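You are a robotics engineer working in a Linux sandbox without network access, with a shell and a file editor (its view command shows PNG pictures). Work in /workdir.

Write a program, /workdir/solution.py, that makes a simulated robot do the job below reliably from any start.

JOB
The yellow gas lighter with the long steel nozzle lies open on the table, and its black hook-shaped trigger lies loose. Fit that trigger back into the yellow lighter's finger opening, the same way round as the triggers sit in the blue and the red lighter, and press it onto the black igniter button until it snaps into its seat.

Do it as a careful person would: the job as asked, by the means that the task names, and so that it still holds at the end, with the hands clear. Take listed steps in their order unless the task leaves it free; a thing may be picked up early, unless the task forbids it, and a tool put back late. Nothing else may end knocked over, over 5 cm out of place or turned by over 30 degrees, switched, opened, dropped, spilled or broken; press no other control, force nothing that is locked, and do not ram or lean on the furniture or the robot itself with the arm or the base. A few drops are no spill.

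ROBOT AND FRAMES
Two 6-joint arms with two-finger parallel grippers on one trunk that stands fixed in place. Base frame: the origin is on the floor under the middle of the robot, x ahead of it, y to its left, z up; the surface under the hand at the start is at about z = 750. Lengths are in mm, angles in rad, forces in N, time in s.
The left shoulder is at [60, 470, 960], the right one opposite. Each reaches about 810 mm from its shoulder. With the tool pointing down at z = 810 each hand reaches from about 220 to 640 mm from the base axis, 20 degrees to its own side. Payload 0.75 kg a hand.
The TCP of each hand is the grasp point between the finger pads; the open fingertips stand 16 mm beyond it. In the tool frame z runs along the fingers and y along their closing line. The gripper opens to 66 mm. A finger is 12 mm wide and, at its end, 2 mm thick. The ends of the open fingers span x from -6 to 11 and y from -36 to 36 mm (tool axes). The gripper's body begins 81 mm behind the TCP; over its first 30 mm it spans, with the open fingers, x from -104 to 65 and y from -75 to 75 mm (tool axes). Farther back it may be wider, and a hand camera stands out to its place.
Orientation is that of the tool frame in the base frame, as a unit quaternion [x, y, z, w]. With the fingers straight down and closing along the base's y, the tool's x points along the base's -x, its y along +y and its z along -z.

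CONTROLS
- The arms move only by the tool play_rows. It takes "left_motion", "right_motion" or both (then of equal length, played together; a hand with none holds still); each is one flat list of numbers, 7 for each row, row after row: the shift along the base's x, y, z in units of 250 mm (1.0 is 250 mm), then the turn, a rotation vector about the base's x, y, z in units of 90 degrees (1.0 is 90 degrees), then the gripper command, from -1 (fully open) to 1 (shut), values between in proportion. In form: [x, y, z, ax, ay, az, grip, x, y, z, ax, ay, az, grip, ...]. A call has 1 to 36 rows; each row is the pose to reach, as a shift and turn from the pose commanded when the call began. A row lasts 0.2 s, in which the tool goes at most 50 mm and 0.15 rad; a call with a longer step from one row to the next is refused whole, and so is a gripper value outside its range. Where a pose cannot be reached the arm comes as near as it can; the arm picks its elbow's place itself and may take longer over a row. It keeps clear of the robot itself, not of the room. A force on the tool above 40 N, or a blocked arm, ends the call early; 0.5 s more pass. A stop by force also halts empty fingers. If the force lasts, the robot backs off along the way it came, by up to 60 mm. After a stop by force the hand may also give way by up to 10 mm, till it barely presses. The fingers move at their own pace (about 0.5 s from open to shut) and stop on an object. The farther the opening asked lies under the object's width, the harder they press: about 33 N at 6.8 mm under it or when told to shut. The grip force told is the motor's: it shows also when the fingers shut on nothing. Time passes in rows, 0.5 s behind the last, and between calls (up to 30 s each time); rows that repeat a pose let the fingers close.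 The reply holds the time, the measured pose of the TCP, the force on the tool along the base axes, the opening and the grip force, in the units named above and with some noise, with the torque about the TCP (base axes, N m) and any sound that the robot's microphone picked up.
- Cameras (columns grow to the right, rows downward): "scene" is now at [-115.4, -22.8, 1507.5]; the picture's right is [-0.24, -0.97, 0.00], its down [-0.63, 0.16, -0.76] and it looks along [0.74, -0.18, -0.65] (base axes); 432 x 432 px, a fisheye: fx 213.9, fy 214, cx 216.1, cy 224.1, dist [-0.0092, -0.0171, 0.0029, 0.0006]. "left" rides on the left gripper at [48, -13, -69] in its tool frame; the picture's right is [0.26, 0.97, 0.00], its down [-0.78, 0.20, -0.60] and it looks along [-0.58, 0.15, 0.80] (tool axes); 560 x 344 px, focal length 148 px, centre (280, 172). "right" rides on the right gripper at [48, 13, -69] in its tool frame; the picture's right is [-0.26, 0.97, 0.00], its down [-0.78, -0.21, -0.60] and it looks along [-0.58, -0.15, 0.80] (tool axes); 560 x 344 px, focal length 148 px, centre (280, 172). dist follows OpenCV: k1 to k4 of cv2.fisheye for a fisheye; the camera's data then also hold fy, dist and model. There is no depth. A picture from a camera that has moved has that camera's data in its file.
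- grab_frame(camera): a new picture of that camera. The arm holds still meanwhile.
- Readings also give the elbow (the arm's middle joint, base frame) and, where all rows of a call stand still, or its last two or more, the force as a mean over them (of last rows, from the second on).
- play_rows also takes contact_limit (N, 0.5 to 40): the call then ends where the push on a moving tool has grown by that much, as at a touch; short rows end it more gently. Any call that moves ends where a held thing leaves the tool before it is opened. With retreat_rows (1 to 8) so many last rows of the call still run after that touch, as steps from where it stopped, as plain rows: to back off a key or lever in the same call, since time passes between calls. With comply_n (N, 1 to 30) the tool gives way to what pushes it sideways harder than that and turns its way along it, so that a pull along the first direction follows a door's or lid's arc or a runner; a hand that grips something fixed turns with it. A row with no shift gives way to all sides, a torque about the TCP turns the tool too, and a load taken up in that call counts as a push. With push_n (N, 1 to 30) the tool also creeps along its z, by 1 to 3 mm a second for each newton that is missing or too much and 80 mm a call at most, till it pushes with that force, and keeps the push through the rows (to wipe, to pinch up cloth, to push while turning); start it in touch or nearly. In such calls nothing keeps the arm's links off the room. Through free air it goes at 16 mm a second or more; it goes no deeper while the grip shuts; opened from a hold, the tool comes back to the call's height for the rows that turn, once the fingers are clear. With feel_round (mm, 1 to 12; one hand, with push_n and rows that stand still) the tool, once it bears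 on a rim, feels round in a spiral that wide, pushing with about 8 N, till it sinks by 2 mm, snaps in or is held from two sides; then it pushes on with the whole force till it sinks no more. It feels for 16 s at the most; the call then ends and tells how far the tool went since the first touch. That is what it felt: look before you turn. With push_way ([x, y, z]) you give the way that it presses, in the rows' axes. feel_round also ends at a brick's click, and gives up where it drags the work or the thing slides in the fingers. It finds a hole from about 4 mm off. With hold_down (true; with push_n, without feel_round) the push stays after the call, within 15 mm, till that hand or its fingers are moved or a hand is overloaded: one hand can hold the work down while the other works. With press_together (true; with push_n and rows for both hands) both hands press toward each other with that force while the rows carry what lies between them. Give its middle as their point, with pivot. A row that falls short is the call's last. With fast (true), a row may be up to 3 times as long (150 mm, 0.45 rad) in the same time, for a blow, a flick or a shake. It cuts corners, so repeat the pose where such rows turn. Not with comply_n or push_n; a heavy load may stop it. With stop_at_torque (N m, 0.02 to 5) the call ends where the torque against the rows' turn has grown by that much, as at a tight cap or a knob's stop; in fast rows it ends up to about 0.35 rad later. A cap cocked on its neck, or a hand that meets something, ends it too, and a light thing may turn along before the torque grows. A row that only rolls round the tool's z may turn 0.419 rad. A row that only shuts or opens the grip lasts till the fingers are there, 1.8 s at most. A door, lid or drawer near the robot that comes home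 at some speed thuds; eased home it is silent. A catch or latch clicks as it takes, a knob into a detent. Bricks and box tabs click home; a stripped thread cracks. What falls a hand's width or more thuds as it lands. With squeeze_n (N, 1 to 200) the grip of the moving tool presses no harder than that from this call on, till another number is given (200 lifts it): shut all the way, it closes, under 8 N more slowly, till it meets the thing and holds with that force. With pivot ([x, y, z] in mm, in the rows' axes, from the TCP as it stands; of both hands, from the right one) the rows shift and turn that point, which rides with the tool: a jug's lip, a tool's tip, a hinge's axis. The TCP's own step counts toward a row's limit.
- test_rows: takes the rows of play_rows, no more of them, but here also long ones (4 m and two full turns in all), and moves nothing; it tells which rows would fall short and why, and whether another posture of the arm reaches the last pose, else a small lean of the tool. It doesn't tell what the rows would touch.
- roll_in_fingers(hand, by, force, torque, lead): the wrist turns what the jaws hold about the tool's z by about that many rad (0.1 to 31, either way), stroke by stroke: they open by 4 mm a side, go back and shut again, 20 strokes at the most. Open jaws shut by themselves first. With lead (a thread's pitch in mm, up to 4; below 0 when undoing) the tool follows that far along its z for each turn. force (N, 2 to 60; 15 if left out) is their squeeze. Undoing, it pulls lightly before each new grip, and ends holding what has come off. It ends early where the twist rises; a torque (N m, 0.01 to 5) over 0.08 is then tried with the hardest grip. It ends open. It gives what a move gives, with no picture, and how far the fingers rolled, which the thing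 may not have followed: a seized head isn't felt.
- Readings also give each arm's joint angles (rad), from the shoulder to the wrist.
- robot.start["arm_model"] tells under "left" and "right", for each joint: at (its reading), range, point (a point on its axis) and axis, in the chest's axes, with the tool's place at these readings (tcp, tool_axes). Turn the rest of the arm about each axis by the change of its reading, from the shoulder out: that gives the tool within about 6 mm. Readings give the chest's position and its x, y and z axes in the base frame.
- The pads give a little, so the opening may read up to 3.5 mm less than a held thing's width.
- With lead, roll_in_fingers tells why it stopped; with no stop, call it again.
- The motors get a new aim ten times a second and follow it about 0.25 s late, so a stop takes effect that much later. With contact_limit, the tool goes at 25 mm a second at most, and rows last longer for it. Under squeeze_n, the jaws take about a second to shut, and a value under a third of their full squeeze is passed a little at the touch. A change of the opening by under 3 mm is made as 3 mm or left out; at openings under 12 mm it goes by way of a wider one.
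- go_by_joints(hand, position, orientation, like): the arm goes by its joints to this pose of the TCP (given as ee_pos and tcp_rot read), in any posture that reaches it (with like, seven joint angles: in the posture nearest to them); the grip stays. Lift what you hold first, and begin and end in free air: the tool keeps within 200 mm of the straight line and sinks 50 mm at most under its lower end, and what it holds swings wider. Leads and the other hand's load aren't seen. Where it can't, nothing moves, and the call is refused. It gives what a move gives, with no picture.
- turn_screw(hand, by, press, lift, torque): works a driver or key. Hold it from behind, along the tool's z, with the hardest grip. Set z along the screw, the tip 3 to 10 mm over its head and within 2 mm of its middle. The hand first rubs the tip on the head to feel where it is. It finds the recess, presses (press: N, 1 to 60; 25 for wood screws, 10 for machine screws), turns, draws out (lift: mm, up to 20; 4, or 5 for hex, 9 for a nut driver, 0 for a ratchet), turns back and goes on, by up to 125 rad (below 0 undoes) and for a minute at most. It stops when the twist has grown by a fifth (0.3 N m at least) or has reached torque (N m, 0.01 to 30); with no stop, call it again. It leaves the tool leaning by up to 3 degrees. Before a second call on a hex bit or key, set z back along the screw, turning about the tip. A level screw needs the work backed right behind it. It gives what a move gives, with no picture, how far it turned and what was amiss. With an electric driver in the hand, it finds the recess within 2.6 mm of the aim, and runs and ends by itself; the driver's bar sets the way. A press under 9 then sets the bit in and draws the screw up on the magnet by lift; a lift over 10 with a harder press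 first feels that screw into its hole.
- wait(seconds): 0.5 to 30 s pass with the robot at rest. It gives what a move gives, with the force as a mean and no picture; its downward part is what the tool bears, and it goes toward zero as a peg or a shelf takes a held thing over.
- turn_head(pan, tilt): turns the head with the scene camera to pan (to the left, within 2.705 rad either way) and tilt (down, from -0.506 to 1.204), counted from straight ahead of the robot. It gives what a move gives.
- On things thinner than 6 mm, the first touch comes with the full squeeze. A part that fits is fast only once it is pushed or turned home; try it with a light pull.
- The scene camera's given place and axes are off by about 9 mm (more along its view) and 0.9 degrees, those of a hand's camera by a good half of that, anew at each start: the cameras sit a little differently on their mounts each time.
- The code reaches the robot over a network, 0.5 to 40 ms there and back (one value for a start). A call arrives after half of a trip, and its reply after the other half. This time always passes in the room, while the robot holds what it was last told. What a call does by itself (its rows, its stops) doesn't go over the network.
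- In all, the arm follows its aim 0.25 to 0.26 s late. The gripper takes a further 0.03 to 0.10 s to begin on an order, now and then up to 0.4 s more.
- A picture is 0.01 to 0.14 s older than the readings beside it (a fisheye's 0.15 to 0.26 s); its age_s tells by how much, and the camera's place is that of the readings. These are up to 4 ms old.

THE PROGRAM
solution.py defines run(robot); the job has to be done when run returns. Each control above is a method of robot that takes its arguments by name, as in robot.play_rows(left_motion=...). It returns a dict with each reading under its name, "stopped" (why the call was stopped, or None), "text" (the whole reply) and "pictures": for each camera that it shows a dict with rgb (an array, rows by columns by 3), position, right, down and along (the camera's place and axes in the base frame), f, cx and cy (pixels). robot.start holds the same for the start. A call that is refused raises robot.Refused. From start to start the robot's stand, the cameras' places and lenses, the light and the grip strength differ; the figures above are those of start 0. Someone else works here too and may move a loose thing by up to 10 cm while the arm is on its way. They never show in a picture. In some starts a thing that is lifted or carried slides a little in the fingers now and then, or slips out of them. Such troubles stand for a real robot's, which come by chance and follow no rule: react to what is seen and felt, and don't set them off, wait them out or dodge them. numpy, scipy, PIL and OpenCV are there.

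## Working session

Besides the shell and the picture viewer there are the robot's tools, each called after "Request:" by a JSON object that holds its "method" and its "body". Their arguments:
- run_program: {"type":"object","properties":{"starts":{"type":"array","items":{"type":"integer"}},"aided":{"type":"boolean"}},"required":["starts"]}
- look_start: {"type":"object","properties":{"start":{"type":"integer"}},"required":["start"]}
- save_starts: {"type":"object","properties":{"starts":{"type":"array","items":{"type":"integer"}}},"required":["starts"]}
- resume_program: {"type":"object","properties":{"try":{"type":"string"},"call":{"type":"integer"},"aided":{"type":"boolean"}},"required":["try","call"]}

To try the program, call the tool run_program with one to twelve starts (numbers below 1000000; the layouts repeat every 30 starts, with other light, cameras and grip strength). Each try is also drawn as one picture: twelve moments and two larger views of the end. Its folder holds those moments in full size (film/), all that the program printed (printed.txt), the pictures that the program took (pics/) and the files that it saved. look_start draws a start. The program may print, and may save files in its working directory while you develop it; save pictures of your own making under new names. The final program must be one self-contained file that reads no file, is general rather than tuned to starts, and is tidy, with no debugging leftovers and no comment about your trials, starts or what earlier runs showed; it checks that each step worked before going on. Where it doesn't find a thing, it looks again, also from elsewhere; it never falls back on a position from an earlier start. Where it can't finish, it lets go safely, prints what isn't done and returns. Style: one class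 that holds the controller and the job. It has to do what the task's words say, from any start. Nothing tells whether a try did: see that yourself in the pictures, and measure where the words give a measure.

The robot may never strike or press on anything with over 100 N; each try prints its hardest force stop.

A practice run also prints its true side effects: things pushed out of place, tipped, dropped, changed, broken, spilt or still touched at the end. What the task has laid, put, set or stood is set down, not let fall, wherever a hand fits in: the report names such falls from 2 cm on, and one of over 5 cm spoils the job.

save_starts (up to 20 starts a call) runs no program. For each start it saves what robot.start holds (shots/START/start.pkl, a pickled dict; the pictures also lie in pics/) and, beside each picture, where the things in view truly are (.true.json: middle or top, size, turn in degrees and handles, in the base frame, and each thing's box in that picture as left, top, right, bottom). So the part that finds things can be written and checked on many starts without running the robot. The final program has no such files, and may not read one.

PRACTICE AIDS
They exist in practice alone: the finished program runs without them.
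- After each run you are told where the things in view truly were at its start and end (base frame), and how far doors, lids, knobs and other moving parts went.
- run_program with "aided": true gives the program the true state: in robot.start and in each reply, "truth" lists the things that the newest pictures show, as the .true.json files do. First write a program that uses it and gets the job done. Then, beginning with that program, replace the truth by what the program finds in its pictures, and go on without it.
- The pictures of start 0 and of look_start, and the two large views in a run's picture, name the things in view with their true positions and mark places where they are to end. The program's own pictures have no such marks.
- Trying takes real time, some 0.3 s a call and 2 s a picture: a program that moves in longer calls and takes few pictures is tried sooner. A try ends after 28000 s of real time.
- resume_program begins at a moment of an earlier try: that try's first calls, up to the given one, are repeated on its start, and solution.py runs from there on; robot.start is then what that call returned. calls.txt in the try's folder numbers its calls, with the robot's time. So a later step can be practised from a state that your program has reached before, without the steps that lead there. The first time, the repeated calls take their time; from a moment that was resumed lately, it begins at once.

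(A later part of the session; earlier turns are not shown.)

Request:
{"method": "run_program", "body": {"starts": [22,23,24], "aided": true}}

```text
start 22: the program ran to its end; ended at 300 s after 196 calls; force stops 0; side effects: none; picture: runs/058_start22/film.png
truly, at the start (base frame, mm): lighter trigger middle [435.0, -37.0, 754.0], turned -90.0 degrees; ignition wire middle [355.0, 58.0, 761.0]; gas hose middle [348.0, 55.0, 756.0]; gas lighter middle [381.0, 55.0, 757.0], turned 0.0 degrees; yellow lighter gas lever middle [316.0, 51.0, 761.0], slid to -0.0 (shut 0.0, open 4.0); yellow lighter flame lever middle [307.0, 38.0, 759.0], turned to 0.0 degrees (shut -14.0, open 14.0); small screwdriver middle [625.0, -57.0, 758.0], turned 51.0 degrees; lighter cover middle [575.0, -293.0, 764.0], turned 3.0 degrees; lighter trigger middle [598.0, -289.0, 759.0], turned -90.0 degrees; gas lighter middle [631.0, -290.0, 757.0], turned 3.0 degrees; lighter cover middle [598.0, 134.0, 755.0], turned 58.0 degrees; lighter cover middle [585.0, -367.0, 764.0], turned -4.0 degrees; lighter collar middle [647.0, -296.0, 759.0], turned 5.0 degrees; tape roll middle [622.0, 295.0, 763.0], turned -70.0 degrees; lighter trigger middle [608.0, -365.0, 759.0], turned -90.0 degrees; gas lighter middle [641.0, -370.0, 757.0], turned -4.0 degrees
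truly, at the end (base frame, mm): yellow lighter igniter button middle [326.0, 60.0, 759.0], slid to -0.0 (shut 0.0, open 4.0); lighter cover middle [575.0, -293.0, 764.0], turned 3.0 degrees; yellow lighter gas lever middle [315.0, 49.0, 761.0], slid to -0.0 (shut 0.0, open 4.0); lighter trigger middle [349.0, 56.0, 759.0], turned -106.0 degrees; ignition wire middle [353.0, 57.0, 757.0]; gas hose middle [346.0, 53.0, 756.0]; lighter cover middle [585.0, -367.0, 764.0], turned -4.0 degrees; gas lighter middle [380.0, 56.0, 757.0], turned 3.0 degrees; yellow lighter flame lever middle [306.0, 35.0, 759.0], turned to 0.0 degrees (shut -14.0, open 14.0); gas lighter middle [631.0, -290.0, 757.0], turned 3.0 degrees; pliers middle [548.0, 512.0, 758.0], turned -22.0 degrees; gas lighter middle [641.0, -370.0, 757.0], turned -4.0 degrees; tape roll middle [622.0, 295.0, 763.0], turned -70.0 degrees; candle snuffer middle [536.0, -567.0, 766.0], turned -78.0 degrees; lighter collar middle [647.0, -296.0, 759.0], turned 5.0 degrees; lighter cover middle [598.0, 134.0, 755.0], turned 58.0 degrees
truly, parts that move: yellow lighter gas lever slides from 0 (shut) to 4 (open) mm: -0 at the start, -0 to -0 on the way, -0 at the end; yellow lighter flame lever turns from -14 (shut) to 14 (open) degrees: 0 at the start, 0 to 0 on the way, 0 at the end; yellow lighter igniter button slides from 0 (shut) to 4 (open) mm: -0 at the start, -0 to 0.1 on the way, -0 at the end; tweezer arm turns from 0 (shut) to 4 (open) degrees: -0 at the start, -0 to -0 on the way, -0 at the end
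Setback: the trigger doesn't lie on its seat
Setback: the trigger has tipped in the fingers
The trigger has snapped into its seat.
l+1/0 l-1/-20 L2 L2 L4 rel[-0.  -0.6  2.5] [-34. 5. 5.] yaw -8 tilt 12 seat[-3.1  2.2 10.4 -0.7] l+1/0 seat[-3.1  2.  10.5 -0.6] r-1/15 seat[-2.9  3.  10.4 -2. ] REPICK L2 L1 PUTBACK rel[ 88.8 -76.3  -0.5] [ 47. -87.7 -3. ] yaw 14 tilt 0 l+1/0 r-1/15 L2 L2 L2 L3 rel[-0.7 -1.   2.2] [-31. 1.1 3. ] yaw -8 tilt 6 seat[-0.  -0.7  4.6 -1.1] L1 snap@182 press44/28N seat[-0.  -0.   0.1 -0.5]

start 23: the program ran to its end; ended at 363 s after 213 calls; force stops 0; side effects: none; picture: runs/058_start23/film.png
truly, at the start (base frame, mm): yellow lighter igniter button middle [327.0, 11.0, 759.0], slid to -0.0 (shut 0.0, open 4.0); lighter cover middle [575.0, -343.0, 764.0], turned 3.0 degrees; ignition wire middle [355.0, 8.0, 761.0]; gas hose middle [348.0, 5.0, 756.0]; gas lighter middle [631.0, -340.0, 757.0], turned 3.0 degrees; lighter trigger middle [598.0, -339.0, 759.0], turned -90.0 degrees; gas lighter middle [381.0, 5.0, 757.0], turned 0.0 degrees; yellow lighter gas lever middle [316.0, 1.0, 761.0], slid to -0.0 (shut 0.0, open 4.0); lighter cover middle [585.0, -417.0, 764.0], turned -4.0 degrees; lighter trigger middle [435.0, -87.0, 754.0], turned -90.0 degrees; small screwdriver middle [625.0, -107.0, 758.0], turned 51.0 degrees; lighter collar middle [646.0, -346.0, 759.0], turned 5.0 degrees; lighter trigger middle [608.0, -415.0, 759.0], turned -90.0 degrees; gas lighter middle [641.0, -420.0, 757.0], turned -4.0 degrees; lighter cover middle [598.0, 84.0, 755.0], turned 58.0 degrees; tape roll middle [622.0, 245.0, 763.0], turned -70.0 degrees
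truly, at the end (base frame, mm): yellow lighter igniter button middle [328.0, 9.0, 759.0], slid to -0.0 (shut 0.0, open 4.0); tweezers middle [555.0, 376.0, 754.0], turned -8.0 degrees; lighter cover middle [575.0, -343.0, 764.0], turned 3.0 degrees; pliers middle [548.0, 462.0, 758.0], turned -22.0 degrees; lighter cover middle [585.0, -417.0, 764.0], turned -4.0 degrees; gas lighter middle [631.0, -340.0, 757.0], turned 3.0 degrees; yellow lighter flame lever middle [307.0, -14.0, 759.0], turned to 0.0 degrees (shut -14.0, open 14.0); gas lighter middle [641.0, -420.0, 757.0], turned -4.0 degrees; yellow lighter gas lever middle [317.0, -1.0, 761.0], slid to -0.0 (shut 0.0, open 4.0); gas lighter middle [382.0, 0.0, 757.0], turned -2.0 degrees; lighter trigger middle [351.0, 3.0, 759.0], turned -109.0 degrees; gas hose middle [348.0, 1.0, 756.0]; ignition wire middle [355.0, 3.0, 757.0]; tape roll middle [622.0, 245.0, 763.0], turned -70.0 degrees; small screwdriver middle [625.0, -107.0, 758.0], turned 51.0 degrees; candle snuffer middle [536.0, -617.0, 766.0], turned -78.0 degrees
truly, parts that move: yellow lighter igniter button slides from 0 (shut) to 4 (open) mm: -0 at the start, -0 to 0.2 on the way, -0 at the end; yellow lighter gas lever slides from 0 (shut) to 4 (open) mm: -0 at the start, -0 to -0 on the way, -0 at the end; yellow lighter flame lever turns from -14 (shut) to 14 (open) degrees: 0 at the start, 0 to 0 on the way, 0 at the end; tweezer arm turns from 0 (shut) to 4 (open) degrees: -0 at the start, -0 to -0 on the way, -0 at the end
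Setback: the trigger doesn't lie on its seat
Setback: the trigger has tipped in the fingers
The trigger has snapped into its seat.
l+1/0 r-1/5 L1 L1 L5 rel[-0.1 -0.1  2.2] [-27. 4. 2.] yaw -16 tilt 11 seat[  3.8   3.6   8.7 -10.4] l+1/0 seat[ 3.9  3.6  9.9 -9.7] r-1/5 seat[  3.8   3.3   8.2 -10.7] REPICK L3 L3 PUTBACK rel[ 88.9 -87.3  -8.1] [ 55.5 -88. -3. ] yaw 18 tilt 0 r+1/0 r-1/0 L1 L1 L2 rel[1.1 1.  2. ] [-30. 2.5 3. ] yaw -7 tilt 12 seat[ 1.4  0.9 14.9 -2. ] L2 snap@200 press36/21N seat[-0.   0.3  5.6 -0.2]

start 24: the program ran to its end; ended at 236 s after 168 calls; force stops 0; side effects: none; picture: runs/058_start24/film.png
truly, at the start (base frame, mm): ignition wire middle [355.0, 108.0, 761.0]; gas hose middle [348.0, 105.0, 756.0]; yellow lighter gas lever middle [316.0, 101.0, 761.0], slid to -0.0 (shut 0.0, open 4.0); gas lighter middle [381.0, 105.0, 757.0], turned 0.0 degrees; yellow lighter flame lever middle [307.0, 88.0, 759.0], turned to 0.0 degrees (shut -14.0, open 14.0); lighter trigger middle [435.0, 13.0, 754.0], turned -90.0 degrees; lighter cover middle [598.0, 184.0, 755.0], turned 58.0 degrees; lighter cover middle [575.0, -243.0, 764.0], turned 3.0 degrees; small screwdriver middle [625.0, -7.0, 758.0], turned 51.0 degrees; gas lighter middle [631.0, -240.0, 757.0], turned 3.0 degrees; tape roll middle [622.0, 345.0, 763.0], turned -70.0 degrees; lighter trigger middle [598.0, -239.0, 759.0], turned -90.0 degrees; lighter cover middle [585.0, -317.0, 764.0], turned -4.0 degrees; lace mat middle [650.0, 100.0, 750.0], its own corners [[526.0, 273.0, 750.0], [526.0, -73.0, 750.0], [774.0, -74.0, 750.0], [774.0, 273.0, 750.0]], 100% lying open; tweezers middle [555.0, 476.0, 754.0], turned -8.0 degrees; gas lighter middle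 [642.0, -320.0, 757.0], turned -4.0 degrees
truly, at the end (base frame, mm): yellow lighter igniter button middle [327.0, 114.0, 759.0], slid to -0.0 (shut 0.0, open 4.0); yellow lighter gas lever middle [314.0, 106.0, 761.0], slid to -0.0 (shut 0.0, open 4.0); lighter trigger middle [349.0, 105.0, 759.0], turned -117.0 degrees; ignition wire middle [353.0, 106.0, 757.0]; gas lighter middle [379.0, 100.0, 757.0], turned -8.0 degrees; gas hose middle [346.0, 104.0, 756.0]; yellow lighter flame lever middle [303.0, 94.0, 759.0], turned to 0.0 degrees (shut -14.0, open 14.0); lighter cover middle [585.0, -317.0, 764.0], turned -4.0 degrees; lighter cover middle [575.0, -243.0, 764.0], turned 3.0 degrees; gas lighter middle [642.0, -320.0, 757.0], turned -4.0 degrees; gas lighter middle [631.0, -240.0, 757.0], turned 3.0 degrees; lighter trigger middle [608.0, -315.0, 759.0], turned -90.0 degrees; lighter trigger middle [598.0, -239.0, 759.0], turned -90.0 degrees; candle snuffer middle [536.0, -517.0, 766.0], turned -78.0 degrees; tape roll middle [622.0, 345.0, 763.0], turned -70.0 degrees; lighter cover middle [598.0, 184.0, 755.0], turned 58.0 degrees
truly, parts that move: yellow lighter gas lever slides from 0 (shut) to 4 (open) mm: -0 at the start, -0 to -0 on the way, -0 at the end; yellow lighter flame lever turns from -14 (shut) to 14 (open) degrees: 0 at the start, 0 to 0 on the way, 0 at the end; yellow lighter igniter button slides from 0 (shut) to 4 (open) mm: -0 at the start, -0 to 0.3 on the way, -0 at the end
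Setback: the trigger doesn't lie on its seat
Setback: the trigger isn't held as it should be
The trigger has snapped into its seat.
l+1/0 l-1/-5 L1 L2 L2 rel[ 0.1 -1.   1.9] [-27. 3. 1.] yaw -1 tilt 9 seat[4.1 2.8 7.2 6. ] l+1/0 seat[ 3.7  3.  11.6  6.1] l-1/-5 seat[4.1 1.9 3.9 5.3] REPICK L2 L1 PUTBACK rel[ 87.2 -98.2   1.7] [ 67.2 -87.5 -3. ] yaw 13 tilt 0 l+1/0 l-1/-15 L2 L2 L2 rel[-0.1 -1.5  2.2] [-31.6 1.1 2. ] yaw -7 tilt 6 seat[-0.1 -0.3  7.4 -1. ] L2 snap@155 press36/24N seat[ 0.2  0.   2.2 -1.7]
```

```bash
cd /workdir; ls; ls src; cat mk.sh src/mk.sh 2>/dev/null; wc -l src/*.py
```

```text
__pycache__
an3.py
an4.py
an5.py
an6.py
crop.py
e1.py
e2.py
e3.py
fing.pkl
fing.py
geo.py
hull.py
laid.pkl
lb.py
lg.py
lib.py
lig.pkl
ligfit.py
log.txt
lviews.pkl
lwalls.pkl
mk.sh
old_sol.py
ov.py
pics
plot.py
pp.py
refit_t.py
runs
sfm.py
sfm_L.pkl
shots
show.py
solution.py
src
src_037
src_044
src_047
src_old
start0
sub.py
sv.py
sv2.py
t1.py
t10.py
t11.py
t12.py
t13.py
t14.py
t15.py
t16.py
t17.py
t18.py
t19.py
t2.py
t20.py
t21.py
t22.py
t23.py
t3.py
t4.py
t5.py
t6.py
t7.py
t8.py
t9.py
trig.pkl
trig.py
v
views_L.pkl
vis.py
xr.sh
zoom.py
arm.py
dbg.py
head.py
job.py
r1.py
r2.py
x.py
x1.py
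x10.py
x11.py
x12.py
x13.py
x14.py
x15.py
x16.py
x17.py
x18.py
x19.py
x2.py
x20.py
x21.py
x3.py
x30.py
x31.py
x32.py
x4.py
x40.py
x41.py
x5.py
x50.py
x51.py
x52.py
x53.py
x54.py
x55.py
x6.py
x7.py
x8.py
x9.py
xc.py
xd.py
xe.py
xs.py
#!/bin/bash
cd /workdir/src; cat "$@" > ../solution.py; python3 -m py_compile ../solution.py
  232 src/arm.py
   93 src/dbg.py
  435 src/head.py
  254 src/job.py
    5 src/r1.py
    7 src/r2.py
   19 src/x.py
   22 src/x1.py
   27 src/x10.py
   19 src/x11.py
   15 src/x12.py
   15 src/x13.py
   12 src/x14.py
    7 src/x15.py
    9 src/x16.py
    7 src/x17.py
    8 src/x18.py
    7 src/x19.py
   21 src/x2.py
   16 src/x20.py
   16 src/x21.py
    9 src/x3.py
   15 src/x30.py
   24 src/x31.py
   18 src/x32.py
   13 src/x4.py
   19 src/x40.py
   12 src/x41.py
   13 src/x5.py
   20 src/x50.py
   26 src/x51.py
   22 src/x52.py
   12 src/x53.py
   17 src/x54.py
   17 src/x55.py
    9 src/x6.py
   11 src/x7.py
   16 src/x8.py
   16 src/x9.py
   43 src/xc.py
   15 src/xd.py
   17 src/xe.py
    8 src/xs.py
 1618 total
```

```bash
cd /workdir/src; cat head.py
```

```text
"""Fit the loose trigger into the open yellow gas lighter and press it into its seat.

Lengths are in mm and angles in rad. Poses are 4 x 4 matrices. The pose of a hand is
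that of the point between its fingertips, with the tool's axes.
"""
import cv2
import numpy as np
from scipy.ndimage import gaussian_filter1d, map_coordinates
from scipy.spatial.transform import Rotation


def turn(vector):
    return Rotation.from_rotvec(vector).as_matrix()


def rotvec(matrix):
    return Rotation.from_matrix(matrix).as_rotvec()


def frame(position=(0, 0, 0), rotation=np.eye(3)):
    pose = np.eye(4)
    pose[:3, :3], pose[:3, 3] = rotation, position
    return pose


def shift(x=0, y=0, z=0):
    return frame((x, y, z))


def spin(x=0, y=0, z=0):
    """A turn by a rotation vector in degrees."""
    return frame(rotation=turn(np.radians([x, y, z])))


def inv(pose):
    return frame(-pose[:3, :3].T @ pose[:3, 3], pose[:3, :3].T)


def apply(pose, points):
    return np.asarray(points, float) @ pose[:3, :3].T + pose[:3, 3]


def coords(pose):
    return np.r_[pose[:3, 3], rotvec(pose[:3, :3])]


def gap(start, goal):
    """Shift and turn, along the base axes, that lead from one pose to another."""
    return np.r_[goal[:3, 3] - start[:3, 3], rotvec(goal[:3, :3] @ start[:3, :3].T)]


def advance(pose, step):
    return frame(pose[:3, 3] + step[:3], turn(step[3:]) @ pose[:3, :3])


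def unit(vectors):
    return vectors / (np.linalg.norm(vectors, axis=-1, keepdims=True) + 1e-12)


def size(vector):
    return float(np.linalg.norm(vector))


# The robot.
HANDS = ("left", "right")
TABLE = 750.0
TIP = shift(3.3, 0, 16.6)  # fingertips in the tool frame
DOWN = spin(y=180)
OPEN = 66.0
JOINTS = [0, 1, 3, 4, 5, 6]
SHOULDER, ROLL = 1, 5
WITHOUT_SHOULDER = (1, 0, 1, 1, 1, 1)
PLAY = np.array([2.8, 23.0, 6.0, 2.6, 3.2, 3.8]) * 1e-3  # lead that overcomes a joint's friction
SOFTNESS = np.array([1, 1, 1, 6, 6, 6])  # how the joints give under the same torque
PARKING = {"left": (290, 330, 940), "right": (290, -330, 940)}
LOOKOUTS = {hand: [(x, y * side, 900) for y in (60, 220) for x in (380, 280)] for hand, side in zip(HANDS, (1, -1))}
CARRYING = 30.0  # height of the fingertips over the table while they hold the trigger
ATTEMPTS = 5
FOCAL, CENTRE, PICTURE = 148.2, np.array([279.5, 171.5]), (344, 560)
MOUNT = {
    "left": frame((44.6, -12.6, -86.4), turn(rotvec([[0.2563, -0.7759, -0.5765], [0.9666, 0.2055, 0.1532], [0, -0.5965, 0.8026]]))),
    "right": frame((44.6, 12.6, -86.4), turn(rotvec([[-0.2563, -0.7759, -0.5765], [0.9666, -0.2055, -0.1532], [0, -0.5965, 0.8026]]))),
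}
FINGER_NEAR, FINGER_FAR = np.array([5.11, 0.2, 0.09]), np.array([-5.08, 0.21, -0.13])
NEAR_RISE, FAR_RISE = np.array([0.206, 0.422, -1]), np.array([-0.343, 0.089, -1])
FINGER_PARTS = (
    [FINGER_NEAR, FINGER_FAR, FINGER_FAR + 80 * FAR_RISE, FINGER_NEAR + 48 * NEAR_RISE, (15, 7.3, -48)],
    [(14, 7, -48), (14, 20, -48), (16, 29, -52), (17, 34, -60), (17, 36, -70), (17, 46, -88), (-32, 46, -88), (-32, 7.5, -85)],
)

# Weights of red, green, blue and clipped brightness that rise from a thing to its surroundings.
YELLOW, BLACK, FINGER = (-1, 1, 0, 0), (-0.45, 1, 0, 0), (0, 0, 0, 1)
DARK_PART, LIGHT_PART, WHITE_PART = (0.7, 0.3, 0, 0), (-0.7, -0.3, 0, 0), (0, 0, -1, 0)

# Shapes are upright walls: (corners counter-clockwise, closed, foot, top, colour).
# The lighter's frame lies on the table under its middle, with x toward the nozzle.
LIGHTER_RIM = [
    ([(-134.6, -2.6), (-135.4, -8.2), (-135.4, -14.1), (-133.4, -18.8), (-129.6, -21.4), (-124, -22.4),
      (-112, -22.9), (-98, -22.7), (-81, -21.7)], False, 5.7, 9, YELLOW),
    ([(-70, -20.7), (-58, -20.8), (-46, -20.7), (-34.1, -19.8), (-22, -18.5), (-9.9, -16.9), (-0.7, -15.5),
      (0.6, -12.8), (2, -12.3), (13, -12.1)], False, 7.1, 8.6, YELLOW),
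    ([(13, 1.9), (-2.4, 2), (-5.4, 3.1), (-7.8, 8.1), (-10.3, 13.4), (-14.3, 17.5), (-18.9, 20), (-25, 21.5),
      (-31.8, 21.8), (-44.2, 21.4), (-57.8, 20.2), (-74.1, 18.3), (-90.1, 16.5), (-106, 13.9), (-120.2, 10.9),
      (-130.4, 8.2), (-133.9, 5.3), (-135.4, 0)], False, 7.7, 9.2, YELLOW),
    ([(22, -10.3), (90, -9.8)], False, 8.9, 9.9, YELLOW),
    ([(90, 0.2), (22, 0)], False, 7.8, 10.8, YELLOW),
]
FINGER_OPENING = [
    ([(-48.7, 16.9), (-45.6, 18), (-36, 18.3), (-27.3, 18.4), (-21.6, 17.3), (-17.1, 15), (-13.4, 11.1)],
     False, 7.1, 9.3, YELLOW),
    ([(-51.6, 8.8), (-50.8, 12.8), (-49.4, 16.4)], False, 2.7, 4.7, YELLOW),
    ([(-14.8, -6), (-24.9, -7.5), (-35.5, -9.2), (-41.8, -9.3), (-45.9, -8.2)], False, 1.4, 4.8, YELLOW),
]
LIGHTER_PARTS = [
    ([(-73.6, -19.5), (-73.7, -13.5)], False, 9, 12, DARK_PART),
    ([(-76.2, -14), (-76.3, -20)], False, 9, 11.3, DARK_PART),
    ([(-76.9, -6), (-76.7, -12)], False, 9, 13.6, DARK_PART),
    ([(-75.5, 8.5), (-75.4, 2.5)], False, 11, 14, DARK_PART),
    ([(-65.6, 1.1), (-72.4, -6.2), (-72.5, -11.5)], False, 11, 13.4, WHITE_PART),
    ([(-69.1, -6.9), (-64.5, -2.5)], False, 12.1, 13.2, WHITE_PART),
    ([(-58.1, -6), (-59.3, -3.8), (-62, -3.6), (-63.5, -5.6), (-62.1, -8.4), (-59.1, -8.2), (-58.1, -6)],
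     False, 11.2, 12.5, LIGHT_PART),
]
# The trigger's frame lies at half its height, with x from the stubs toward the blade's end.
TRIGGER_WALLS = [
    ([(-11.5, 11.3), (-12.6, 7.1), (-12.7, 2.8), (-12.2, -2.6), (-10.1, -6.2), (-7.7, -9.9), (5, -9.9), (0.9, -5.5),
      (-0.5, -1.9), (-1.3, 3.7), (-0.9, 10.7), (-2.9, 11.9)], True, -2.8, 2.8, BLACK),
    ([(-3.4, 11.3), (-0.9, 9.7), (0.4, 13.6), (-0.5, 14.5), (-1.7, 14.1)], True, -2.4, 2.4, BLACK),
    ([(-7.7, -9.9), (-7.7, -12.6), (19.4, -12.5), (19.5, -10.1)], True, -3.3, 3.3, BLACK),
    ([(-22.7, -0.2), (-22.8, -3.7), (-10.4, -3.7), (-10.4, -0.1)], True, -1.8, 1.8, BLACK),
    ([(-16.9, 3.7), (-16.9, 1.4), (-12, 1.4), (-12, 3.8)], True, -1.8, 1.8, BLACK),
]
TRIGGER_REST = 4.0  # height of its frame when it lies on the table
HOOK = shift(-6.2, 10.3)  # where it is gripped
SEAT = shift(-32.1, 1.1, 9.0) @ spin(z=-5.5)  # the fitted trigger in the lighter's frame


def pointing(point, side, lean):
    """A hand with its fingertips at a point, closing along x and leaning about x, its camera on one side of y."""
    return shift(*point) @ spin(x=lean) @ spin(z=-90 * side) @ DOWN


def holding(side, lean):
    """The hand in the trigger's frame, across the free end of the hook, which stands over the finger opening."""
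    return HOOK @ spin(z=-8) @ pointing((0, lean / 15, abs(lean) / 15 - 1.5), side, lean)


def pressing(side, lean):
    """The hand in the trigger's frame, on its back between stubs and blade, where a press levels it."""
    return pointing((-3.5, -7.5 + 0.4 * np.clip(lean, -10, 10), 2.8 + abs(lean) / 12), side, lean)


def edge_table(rows, solids=()):
    rows = np.array(rows)
    return dict(point=rows[:, :3], along=rows[:, 3:6], face1=rows[:, 6:9], face2=rows[:, 9:12],
                colour=rows[:, 12:], solids=solids)


def wall_edges(walls, pitch):
    """Points on the edges of walls, each with its direction and the two faces that meet in it."""
    rows = []
    for corners, closed, foot, top, colour in walls:
        corners = np.array(corners, float)
        normals = []
        for a, b in zip(corners, np.roll(corners, -1, 0) if closed else corners[1:]):
            along = unit(b - a)
            normals.append(np.array([along[1], -along[0], 0]))
            count = max(1, round(size(b - a) / pitch))
            for share in (np.arange(count) + 0.5) / count:
                for z, cap in ((foot, -1), (top, 1)):
                    rows.append(np.r_[a + share * (b - a), z, along, 0, normals[-1], 0, 0, cap, colour])
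        for i in range(len(normals) if closed else 0):
            if np.cross(normals[i - 1], normals[i])[2] > 0.3:
                for z in np.linspace(foot, top, 5)[1:-1]:
                    rows.append(np.r_[corners[i], z, 0, 0, 1, normals[i - 1], normals[i], colour])
    return edge_table(rows, [(np.array(c, float), foot, top) for c, closed, foot, top, _ in walls if closed])


def finger_edges(width):
    lines = ((FINGER_NEAR, NEAR_RISE, np.linspace(3, 42, 20), (1, 0, 0.206), (0, 1, 0.422)),
             (FINGER_NEAR, FINGER_FAR - FINGER_NEAR, np.linspace(0.25, 0.75, 4), (0, -1, 0), (0, 0, 1)),
             (FINGER_FAR, FAR_RISE, np.linspace(3, 62, 24), (0, -1, -0.089), (-1, 0, 0.343)))
    rows = []
    for side in (-1, 1):
        for corner, along, places, face1, face2 in lines:
            for place in places:
                parts = np.array([corner + place * along + (0, width / 2, 0), unit(along), face1, face2])
                rows.append(np.r_[(parts * (1, side, 1)).ravel(), FINGER])
    return edge_table(rows)


RIM = wall_edges(LIGHTER_RIM, 1.5)
LIGHTER = wall_edges(LIGHTER_RIM + FINGER_OPENING + LIGHTER_PARTS, 1.5)
TRIGGER = wall_edges(TRIGGER_WALLS, 0.8)


def project(points):
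    return points[..., :2] / np.maximum(points[..., 2:], 1e-3) * FOCAL + CENTRE


def silhouette(model, pose, scale=1):
    """Mask of the model's solids at a pose in the camera's frame."""
    mask = np.zeros((PICTURE[0] * scale, PICTURE[1] * scale), np.uint8)
    for corners, foot, top in model["solids"]:
        low, high = (project(apply(pose, np.c_[corners, np.full(len(corners), z)])) for z in (foot, top))
        sides = [np.array([low[i - 1], low[i], high[i], high[i - 1]]) for i in range(len(corners))]
        for face in [low, high] + sides:
            fine = np.clip((face + 0.5) * scale - 0.5, -1e4, 1e4) * 16
            cv2.fillPoly(mask, [np.round(fine).astype(np.int32)], 1, shift=4)
    return mask


def finger_mask(mount, width):
    mask = np.zeros(PICTURE, np.uint8)
    for part in FINGER_PARTS:
        for side in (-1, 1):
            corners = (np.array(part) + (0, width / 2, 0)) * (1, side, 1)
            pixels = np.clip(project(apply(inv(mount), corners)), -3000, 3000)
            cv2.fillConvexPoly(mask, cv2.convexHull(np.round(pixels).astype(np.int32)), 1)
    return cv2.dilate(mask, np.ones((5, 5)))


def sample(mask, pixels):
    index = np.round(pixels).astype(int).clip(0, np.array(mask.shape[1::-1]) - 1)
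    return mask[index[..., 1], index[..., 0]]


def outline(model, pose, hidden):
    """The model's visible outline: indices of its points, their pixels and outward normals."""
    eye = inv(pose)[:3, 3] - model["point"]
    index = np.flatnonzero((eye * model["face1"]).sum(1) * (eye * model["face2"]).sum(1) < 0)
    points = model["point"][index]
    seen = apply(pose, points)
    pixels = project(seen)
    along = project(apply(pose, points + 0.01 * model["along"][index])) - pixels
    outward = project(apply(pose, points + 0.01 * (model["face1"] + model["face2"])[index])) - pixels
    normals = unit(along[:, ::-1] * (1, -1))
    normals *= np.sign((normals * outward).sum(1))[:, None]
    keep = (seen[:, 2] > 10) & (np.abs(pixels - CENTRE) < CENTRE - 3).all(1) & (sample(hidden, pixels) == 0)
    if model["solids"]:
        mask = silhouette(model, pose, 4)
        for distance in (0.5, 1.2, 2):
            keep &= sample(mask, (pixels + distance * normals + 0.5) * 4 - 0.5) == 0
    return index[keep], pixels[keep], normals[keep]


def find_edges(image, pixels, normals, colours, reach):
    """Offset along each normal to the steepest rise of the weighted colour, and that steepness."""
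    steps = np.arange(-reach - 1, reach + 1.01, 0.25)
    rays = pixels[:, None] + steps[:, None] * normals[:, None]
    profile = sum(colours[:, k, None] * map_coordinates(image[..., k], [rays[..., 1], rays[..., 0]], order=1, mode="nearest")
                  for k in range(4))
    slope = 4 * gaussian_filter1d(profile, 2.5, axis=1, order=1)
    rows = np.arange(len(pixels))
    peak = 4 + (slope[:, 4:-4] * (1 - 0.3 * (steps[4:-4] / reach) ** 2)).argmax(1)
    for _ in range(2):
        peak = np.clip(peak + np.sign(slope[rows[:, None], peak[:, None] + (0, -1, 1)].argmax(1).choose((0, -1, 1))),
                       1, len(steps) - 2)
    before, at, after = (slope[rows, peak + k] for k in (-1, 0, 1))
    return steps[peak] + 0.25 * np.clip(0.5 * (before - after) / np.minimum(before - 2 * at + after, -1e-9), -1, 1), at


def fit(image, hidden, model, prior, spread, reaches, pose=None, pivot=np.eye(4)):
    """Pose of a model in the camera's frame that lays its outline on the picture's edges.

    spread is the prior's uncertainty (mm and degrees) about the pivot, in the model's axes.
    Also returns the share and the number of outline points that lie on an edge.
    """
    pose = prior if pose is None else pose
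    stiffness = 1 / np.r_[spread[:3], np.radians(spread[3:])] ** 2
    for reach in list(reaches) + [None]:
        index, pixels, normals = outline(model, pose, hidden)
        if len(index) < 10:
            return pose, 0.0, 0
        offsets, slopes = find_edges(image, pixels, normals, model["colour"][index], reach or 2)
        if reach is None:
            depths = apply(pose, model["point"][index])[:, 2]
            good = (slopes > 4) & (np.abs(offsets) < 0.7 * np.clip(FOCAL / depths, 1, 1.6))
            return pose, good.mean(), int(good.sum())
        points = apply(inv(pivot), model["point"][index])
        jacobian = np.array([((project(apply(pose @ pivot @ advance(np.eye(4), step), points)) - pixels) * normals).sum(1)
                             for step in 1e-5 * np.eye(6)]).T / 1e-5
        weights = (slopes > 4) / (1 + (4 * offsets / reach) ** 2) / max(0.5, reach / 4) ** 2
        drift = coords(inv(prior @ pivot) @ pose @ pivot)
        step = np.linalg.solve(jacobian.T @ (jacobian * weights[:, None]) + np.diag(stiffness),
                               jacobian.T @ (weights * offsets) - stiffness * drift)
        pose = pose @ pivot @ advance(np.eye(4), step) @ inv(pivot)


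def channels(rgb):
    rgb = np.asarray(rgb, np.float32)
    return np.dstack([rgb, np.minimum(rgb.max(2), 140)])


def find_mount(image, hand, width):
    """Place of a hand's camera, from the edges of its open fingers."""
    eye = MOUNT[hand]
    pose, share, _ = fit(image, np.zeros(PICTURE, np.uint8), finger_edges(width), inv(eye), (4.5, 3, 4.5, 0.3, 0.3, 0.3),
                         (35, 25, 12, 6, 3, 2, 2), pivot=frame(eye[:3, 3]))
    return inv(pose), share


def plan_view(layer, hidden, eye, height, pitch):
    """A layer of the picture laid on the plane at this height above the table, and the corner of that map."""
    corner = eye[:2, 3] + eye[:2, 2] * (eye[2, 3] - TABLE) * 0.5
    radius = np.clip(1.6 * (eye[2, 3] - TABLE), 200, 420)
    corner = corner - radius
    x, y = np.meshgrid(*(start + np.arange(0, 2 * radius, pitch) for start in corner))
    seen = apply(inv(eye), np.dstack([x, y, np.full_like(x, TABLE + height)]))
    pixels = project(seen).astype(np.float32)
    valid = (seen[..., 2] > 10) & (np.abs(pixels - CENTRE) < CENTRE).all(2) & (sample(hidden, pixels) == 0)
    plan = cv2.remap(layer.astype(np.float32), pixels[..., 0], pixels[..., 1], cv2.INTER_LINEAR)
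    return np.where(valid, plan, 0).astype(np.float32), corner


def candidates(layer, hidden, eye, shape, height, pitch, count=3):
    """Poses on the table at which a shape fits the bright parts of a layer best.

    shape is a list of (polygon, filled), drawn in order about its own origin.
    """
    plan, corner = plan_view(layer, hidden, eye, height, pitch)
    half = int(max(np.linalg.norm(polygon, axis=1).max() for polygon, _ in shape) / pitch) + 6
    yaws = np.arange(0, 360, 7.5)
    best, best_yaw = np.full(plan.shape, -1, np.float32), np.zeros(plan.shape)
    for yaw in yaws:
        inside = np.zeros((2 * half + 1, 2 * half + 1), np.uint8)
        for polygon, filled in shape:
            corners = np.array(polygon) @ spin(z=yaw)[:2, :2].T / pitch + half
            cv2.fillPoly(inside, [np.round(corners * 16).astype(np.int32)], 255 * filled, cv2.LINE_AA, 4)
        inside = inside / np.float32(255)
        around = cv2.dilate(inside, np.ones((7, 7))) - inside
        score = cv2.filter2D(plan, -1, inside / inside.sum() - around / around.sum(), borderType=cv2.BORDER_CONSTANT)
        best_yaw[score > best] = yaw
        best = np.maximum(best, score)
    found = []
    for _ in range(count):
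        row, column = np.unravel_index(best.argmax(), best.shape)
        if best[row, column] < 0.25:
            break
        found.append(shift(*(corner + pitch * np.array([column, row])), TABLE) @ spin(z=best_yaw[row, column]))
        cv2.circle(best, (int(column), int(row)), half // 2, -1, -1)
    return found


def darkness(image):
    level = image @ np.float32(BLACK) + 0.5 * np.ptp(image[..., :3], axis=2)
    return np.clip(2.0 - 2.5 * level / np.percentile(level, 75), 0, 1)


def yellowness(image):
    red, green, blue = image[..., 0], image[..., 1], image[..., 2]
    return np.clip(6 * (green - blue) / (red + 20) - 0.5, 0, 1) * (red > green)


LIGHTER_MIDDLE = shift(-62, 0, 0)
LIGHTER_SHAPE = [(apply(inv(LIGHTER_MIDDLE), np.c_[polygon, np.zeros(len(polygon))])[:, :2], filled) for polygon, filled in
                 ((sum((wall[0] for wall in LIGHTER_RIM[:3]), []), True), (sum((wall[0] for wall in FINGER_OPENING[::-1]), []), False))]
TRIGGER_SHAPE = [(np.array(wall[0]), True) for wall in TRIGGER_WALLS]
LIGHTER_PIVOT = shift(-40, 0, 9)


YELLOW_SPOTS = [(-40, -15, 5), (-30, -14, 5), (-22, -13, 5), (-62, 15, 6), (-70, 14, 6), (-80, 13, 6)]
IGNITER_SPOTS = [(-64, 5.5, 11), (-68, 5.5, 11), (-72, 5.5, 11)]


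def fit_lighter(image, hidden, eye, guess):
    """The lighter's pose near a guess and the number of edge points that bear it out, or None."""
    prior = inv(eye) @ guess
    pose, _, _ = fit(image, hidden, RIM, prior, (10, 10, 4, 0.5, 0.5, 5), (10, 7, 5, 4), pivot=LIGHTER_PIVOT)
    pose, share, count = fit(image, hidden, LIGHTER, prior, (10, 10, 10, 2.3, 2.3, 4), (6, 5, 4, 3, 2, 2, 1.5), pose, LIGHTER_PIVOT)
    return (eye @ pose, count) if share > 0.7 and count > 80 else None


def is_open_lighter(image, hidden, eye, lighter):
    """Whether a thing of the lighter's shape is yellow and shows the black igniter, unlike the loose cover."""
    yellow, igniter = (project(apply(inv(eye) @ lighter, spots)) for spots in (YELLOW_SPOTS, IGNITER_SPOTS))
    in_view = (np.abs(igniter - CENTRE) < CENTRE).all() and not sample(hidden, igniter).any()
    return in_view and np.sort(sample(yellowness(image), yellow))[-3] > 0.5 and sample(darkness(image), igniter).mean() > 0.3


def fit_trigger(image, hidden, eye, guess, spread=(6, 6, 6, 2, 2, 8), least=0.87, pivot=np.eye(4), reaches=(4, 3)):
    """The trigger's pose near a guess and the number of edge points that bear it out, or None."""
    pose, share, count = fit(image, hidden, TRIGGER, inv(eye) @ guess, spread, (*reaches, 3, 2, 2, 1.5, 1.5), pivot=pivot)
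    return (eye @ pose, count) if share > least and count > 100 * least else None


def is_loose(image, eye, trigger):
    """Whether a trigger lies by itself, and not in the blue or the red lighter."""
    around = [(x, y, 0) for x in range(-36, 37, 4) for y in range(-24, 25, 4)]
    red, green, blue, _ = sample(image, project(apply(inv(eye) @ trigger, around))).T
    return np.mean((blue > 1.25 * green + 8) | (red > 1.8 * green + 8)) < 0.1


def best(fits):
    return max(filter(None, fits), key=lambda found: found[1], default=(None, 0))[0]


def find_lighter(image, hidden, eye):
    fits = (fit_lighter(image, hidden, eye, place @ inv(LIGHTER_MIDDLE))
            for place in candidates(yellowness(image), hidden, eye, LIGHTER_SHAPE, 7, 3))
    return best(found for found in fits if found and is_open_lighter(image, hidden, eye, found[0]))


def find_trigger(image, hidden, eye):
    fits = (fit_trigger(image, hidden, eye, place @ shift(z=TRIGGER_REST))
            for place in candidates(darkness(image), hidden, eye, TRIGGER_SHAPE, 5, 1.3))
    return best(found for found in fits if found and is_loose(image, eye, found[0]))


def find_laid_trigger(image, hidden, eye, lighter):
    """The trigger's pose where it lies in or over the lighter's finger opening, or None."""
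    def over_opening(pose):
        return (np.abs((inv(lighter @ SEAT) @ pose)[:2, 3]) < (35, 22)).all()

    guesses = [lighter @ SEAT @ shift(x, y) for x, y in ((0, 0), (4, 0), (-4, 0), (0, 4), (0, -4))]
    for place in candidates(darkness(image), hidden, eye, TRIGGER_SHAPE, lighter[2, 3] - TABLE + 12, 1.3):
        x, y, *_, yaw = coords(inv(lighter) @ place)
        guesses.append(lighter @ shift(x, y, SEAT[2, 3]) @ spin(z=np.degrees(yaw)))
    fits = (fit_trigger(image, hidden, eye, guess @ shift(z=1) @ spin(y=6), (4, 4, 0.4, 2.5, 5, 10), 0.55, reaches=(6, 5, 4, 3))
            for guess in filter(over_opening, guesses))
    return best(found for found in fits if found and over_opening(found[0]))


def is_at_seat(trigger, across, turned):
    """Whether a pose in the lighter's frame, if there is one, lies this near the seat."""
    miss = None if trigger is None else coords(inv(SEAT) @ trigger)
    return miss is not None and size(miss[:2]) < across and abs(miss[5]) < turned


def levelled(trigger):
    """A pose in the lighter's frame, laid level about the hook and so high that gripping fingers just clear the rim."""
    x, y, _ = (trigger @ HOOK)[:3, 3]
    return shift(x, y, 10.5) @ spin(z=np.degrees(np.arctan2(trigger[1, 0], trigger[0, 0]))) @ inv(HOOK)
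```

```bash
cd /workdir/src; cat arm.py
```

```text
class Setback(Exception):
    """A step didn't work; the job goes on from what is then seen."""


class TriggerFitter:
    """The controller of both arms and the job."""

    def __init__(self, robot):
        self.robot = robot
        self.state = dict(robot.start)
        self.chain = {hand: self.read_chain(robot.start, hand) for hand in HANDS}
        self.mount = {}
        self.stretch = {hand: 1.0 for hand in HANDS}  # the trigger's true distance from a camera over the seen one
        self.opening = {hand: OPEN for hand in HANDS}
        self.lead = {hand: np.zeros(6) for hand in HANDS}  # how far each joint's aim is ahead of the joint
        self.lighter = self.trigger = None  # poses, as last seen
        self.held = None  # the trigger in the frame of the hand that holds it
        self.home = None  # where it was taken from the table
        self.pressed = self.snapped = False  # since the trigger was last put in

    # Kinematics

    @staticmethod
    def read_chain(start, hand):
        model = start["arm_model"][hand]
        chest = frame(start["chest position"], turn(rotvec(np.transpose(start["chest axes"]))))
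        return dict(at=np.array(model["at"])[JOINTS], range=np.array(model["range"])[JOINTS],
                    point=apply(chest, np.array(model["point"])[JOINTS]),
                    axis=unit(np.array(model["axis"])[JOINTS] @ chest[:3, :3].T),
                    tip=chest @ frame(model["tcp"], turn(rotvec(np.transpose(model["tool_axes"])))) @ TIP)

    def forward(self, hand, angles):
        """The hand's pose and its Jacobian at these joint angles."""
        chain, link = self.chain[hand], np.eye(4)
        axes, points = np.zeros((6, 3)), np.zeros((6, 3))
        for i, rotation in enumerate(turn(chain["axis"] * (angles - chain["at"])[:, None])):
            axes[i], points[i] = link[:3, :3] @ chain["axis"][i], apply(link, chain["point"][i])
            link = link @ frame(chain["point"][i] - rotation @ chain["point"][i], rotation)
        pose = link @ chain["tip"]
        return pose, np.vstack([np.cross(axes, pose[:3, 3] - points).T, axes.T])

    def inverse(self, hand, goal, angles, free=(1, 1, 1, 1, 1, 1)):
        """Joint angles for a pose, and what they leave of the way. Where it can't be had, the place comes first."""
        weights = np.repeat([1, 10], 3)
        low, high = (self.chain[hand]["range"] + (0.04, -0.04)).T
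        free = np.array(free)
        for _ in range(60):
            pose, jacobian = self.forward(hand, angles)
            miss = gap(pose, goal)
            pull = jacobian.T @ (miss * weights ** 2)
            usable = free * ~((angles <= low) & (pull < 0) | (angles >= high) & (pull > 0))
            jacobian = jacobian * weights[:, None] * usable
            step = np.linalg.solve(jacobian.T @ jacobian + (4 + size(miss * weights) ** 2) * np.eye(6), pull * usable)
            before, angles = angles, np.clip(angles + step / max(1, np.abs(step).max() / 0.3), low, high)
            if size(angles - before) < 1e-5:
                break
        return angles, miss

    def posture(self, hand, goal):
        """Joint angles for a pose far from the present one, and what they leave of the way."""
        angles, tool = self.chain[hand]["at"].copy(), self.chain[hand]["tip"]
        twist = Rotation.from_matrix(tool[:3, :3].T @ goal[:3, :3]).as_euler("xyz")[2]
        angles, _ = self.inverse(hand, goal @ spin(z=-np.degrees(twist)), angles)
        sense = np.sign(self.chain[hand]["axis"][ROLL] @ tool[:3, 2])
        angles[ROLL] = (angles[ROLL] + sense * twist + np.pi) % (2 * np.pi) - np.pi
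        return self.inverse(hand, goal, angles)

    def strain(self, hand, goal):
        """Zero where a pose is reached with room to spare in every joint."""
        angles, miss = self.posture(hand, goal)
        room = np.abs(self.chain[hand]["range"] - angles[:, None]).min(1)
        return size(miss * np.repeat([1, 60], 3)) + 100 * np.maximum(0.25 - room, 0).sum()

    def pose(self, hand):
        return frame(self.state[hand + "_ee_pos"], Rotation.from_quat(self.state[hand + "_tcp_rot"]).as_matrix()) @ TIP

    def angles(self, hand):
        """Joint angles, refined by the finer reading of the hand's place."""
        angles = np.array(self.state[hand + "_joint angles"])[JOINTS]
        pose, jacobian = self.forward(hand, angles)
        weights = 1 / np.array([0.1] * 3 + [7e-4] * 3)
        system = np.vstack([jacobian * weights[:, None], np.eye(6) / 6e-4])
        return angles + np.linalg.lstsq(system, np.r_[gap(pose, self.pose(hand)) * weights, np.zeros(6)], rcond=None)[0]

    def width(self, hand):
        return self.state[hand + "_grip_width"]

    def force(self, hand):
        return np.array(self.state[hand + "_ft_force"])

    # Motion

    def note(self, reply):
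        self.state.update(reply)
        self.snapped |= "snap" in str(reply.get("heard"))
        return reply

    def aim(self, hand, aims):
        """Play rows through these joint aims, of which the first is the present one."""
        tools = [self.forward(hand, aim)[0] @ inv(TIP) for aim in aims]
        rows = [np.r_[gap(tools[0], tool) / np.repeat([250, np.pi / 2], 3), 1 - 2 * self.opening[hand] / OPEN]
                for tool in tools[1:] + tools[-1:]]
        reply = self.note(self.robot.play_rows(**{hand + "_motion": np.ravel(rows).tolist()}))
        if reply["stopped"]:
            self.lead[hand] = np.zeros(6)
            raise Setback(f"the {hand} arm was {reply['stopped']}")

    def play(self, hand, path):
        """Take the joints along a path, aiming far enough ahead to overcome their friction.

        The aim of a joint that is to rest is eased back, so that it doesn't creep on.
        """
        start = self.angles(hand)
        lead, way = self.lead[hand], np.zeros(6)
        aims = [start + lead]
        resting = np.abs(np.array(path) - start).max(0) < 4e-4
        for here, there in zip([start] + path, path):
            moving = np.abs(there - here) > 2e-4
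            way = np.where(moving & ~resting, np.sign(there - here), way)
            needed = np.where(resting, np.clip(lead, -0.4 * PLAY, 0.4 * PLAY), np.where(lead * way < PLAY, way * PLAY, lead))
            if abs(needed - lead)[SHOULDER] > PLAY[SHOULDER]:
                aims.append(here + needed)
            lead = needed
            aims.append(there + lead)
        self.aim(hand, aims)
        end = self.angles(hand)
        slid = ((end - start) * way > 1.5e-3) | (np.abs(np.array(path) - start).max(0) > 3 * PLAY)
        self.lead[hand] = np.where(slid, way * PLAY, np.clip(aims[-1] - end, -3 * PLAY, 3 * PLAY))

    def move(self, hand, goal, pace=20):
        """Move the fingertips on a straight line, by pace mm a row."""
        start, first = self.pose(hand), self.angles(hand)
        way = gap(start, goal)
        last, _ = self.inverse(hand, goal, first) if size(way[3:]) < 0.2 else self.posture(hand, goal)
        count = int(np.ceil(max(size(way[:3]) / pace, np.abs(last - first).sum() / 0.11, 1)))
        path = []
        for share in np.arange(1, count) / count:
            angles = first + share * (last - first)
            between = frame(start[:3, 3] + share * way[:3], self.forward(hand, angles)[0][:3, :3])
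            path.append(self.inverse(hand, between, angles)[0])
        path.append(last)
        for k in range(0, count, 26):
            self.play(hand, path[k:k + 26])

    def creep(self, hand, offset):
        """Shift the fingertips a little, slowly. The shoulder, which sticks most, rests; the hand tips instead."""
        first = self.angles(hand)
        last, _ = self.inverse(hand, shift(*offset) @ self.pose(hand), first, WITHOUT_SHOULDER)
        self.play(hand, list(np.linspace(first, last, 2 + int(size(offset) / 3))[1:]))

    def raised(self, hand, angles, height):
        """Angles that lift the fingertips, with every joint but the shoulder clearly turned."""
        goal = shift(z=height) @ self.forward(hand, angles)[0]
        return self.inverse(hand, goal, angles + (0.014, 0, 0, 0, 0, 0.025), (0, 0, 1, 1, 1, 0))[0]

    def poise(self, hand, goal, height):
        """Stop above a pose, with the shoulder already as that pose needs it."""
        angles, _ = self.inverse(hand, goal, self.angles(hand))
        self.move(hand, self.forward(hand, self.raised(hand, angles, height))[0], 6)

    def land(self, hand, locate, across, height):
        """Come down on a pose, which locate gives from a new picture, until it is met within these tolerances.

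        Each time the hand first lifts a little, so that its joints stop slowly and from the same side.
        """
        goal = locate()
        for slack in np.linspace(1, 1.5, 8):
            landed, _ = self.inverse(hand, goal, self.angles(hand), WITHOUT_SHOULDER)
            lifted = self.raised(hand, landed, 10)
            self.play(hand, [lifted, *np.linspace(lifted, landed, 5)])
            goal = locate()
            miss = gap(self.pose(hand), goal)[:3]
            if size(miss[:2]) < across * slack and abs(miss[2]) < height * slack:
                return
            goal = shift(*-np.clip(0.4 * miss, -0.8, 0.8)) @ goal
        raise Setback(f"the {hand} hand doesn't come to rest where it should")

    def bear(self, hand, way, depth):
        """Press harder along a way by aiming this much deeper, or ease off.

        Each joint gets its share of the load, so that the fingertips aren't pushed aside.
        """
        angles = self.angles(hand)
        levers = way @ self.forward(hand, angles)[1][:3]
        step = depth * SOFTNESS * levers / (SOFTNESS @ levers ** 2)
        self.aim(hand, angles + self.lead[hand] + np.linspace(0, step, 3 + int(abs(depth) / 8)))
        self.lead[hand] = self.lead[hand] + step

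    def grip(self, hand, opening):
        self.opening[hand] = opening
        self.aim(hand, [self.angles(hand)] * 3)

    def rise(self, hand, height):
        """Lift the fingertips straight up until they are at least this high over the table."""
        missing = TABLE + height - self.pose(hand)[2, 3]
        if missing > 5:
            self.move(hand, shift(z=missing) @ self.pose(hand), 10)

    def travel(self, hand, goal):
        """A long move over everything on the table, with the other hand out of the way."""
        other = HANDS[hand == "left"]
        self.park(other)
        self.rise(hand, 60)
        self.move(hand, shift(z=max(TABLE + 85 - goal[2, 3], 0)) @ goal)
        self.move(hand, goal, 10)

    def park(self, hand):
        if size(self.pose(hand)[:3, 3] - PARKING[hand]) > 50:
            self.rise(hand, 80)
            self.move(hand, frame(PARKING[hand], DOWN[:3, :3]))

    def touch(self, hand, down, expected):
        """Set the fingertips lightly on something that is expected this far below them."""
        start, first = self.pose(hand), self.angles(hand)
        lead = self.lead[hand]
        for depth in expected + np.array([6, 10, 14]):
            aim = self.inverse(hand, shift(*depth * down) @ start, first, WITHOUT_SHOULDER)[0] + lead
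            self.aim(hand, np.linspace(self.angles(hand) + self.lead[hand], aim, 6))
            self.lead[hand] = aim - self.angles(hand)
            if depth - gap(start, self.pose(hand))[:3] @ down > 4.5:
                return
        raise Setback("the fingers felt nothing where they should")

    # Seeing

    def picture(self, hand):
        return channels(self.note(self.robot.grab_frame(camera=hand))["pictures"][hand]["rgb"])

    def look(self, hand):
        """A new picture, what the hand hides in it and the camera's pose."""
        return self.picture(hand), finger_mask(self.mount[hand], self.width(hand)), self.pose(hand) @ self.mount[hand]
```

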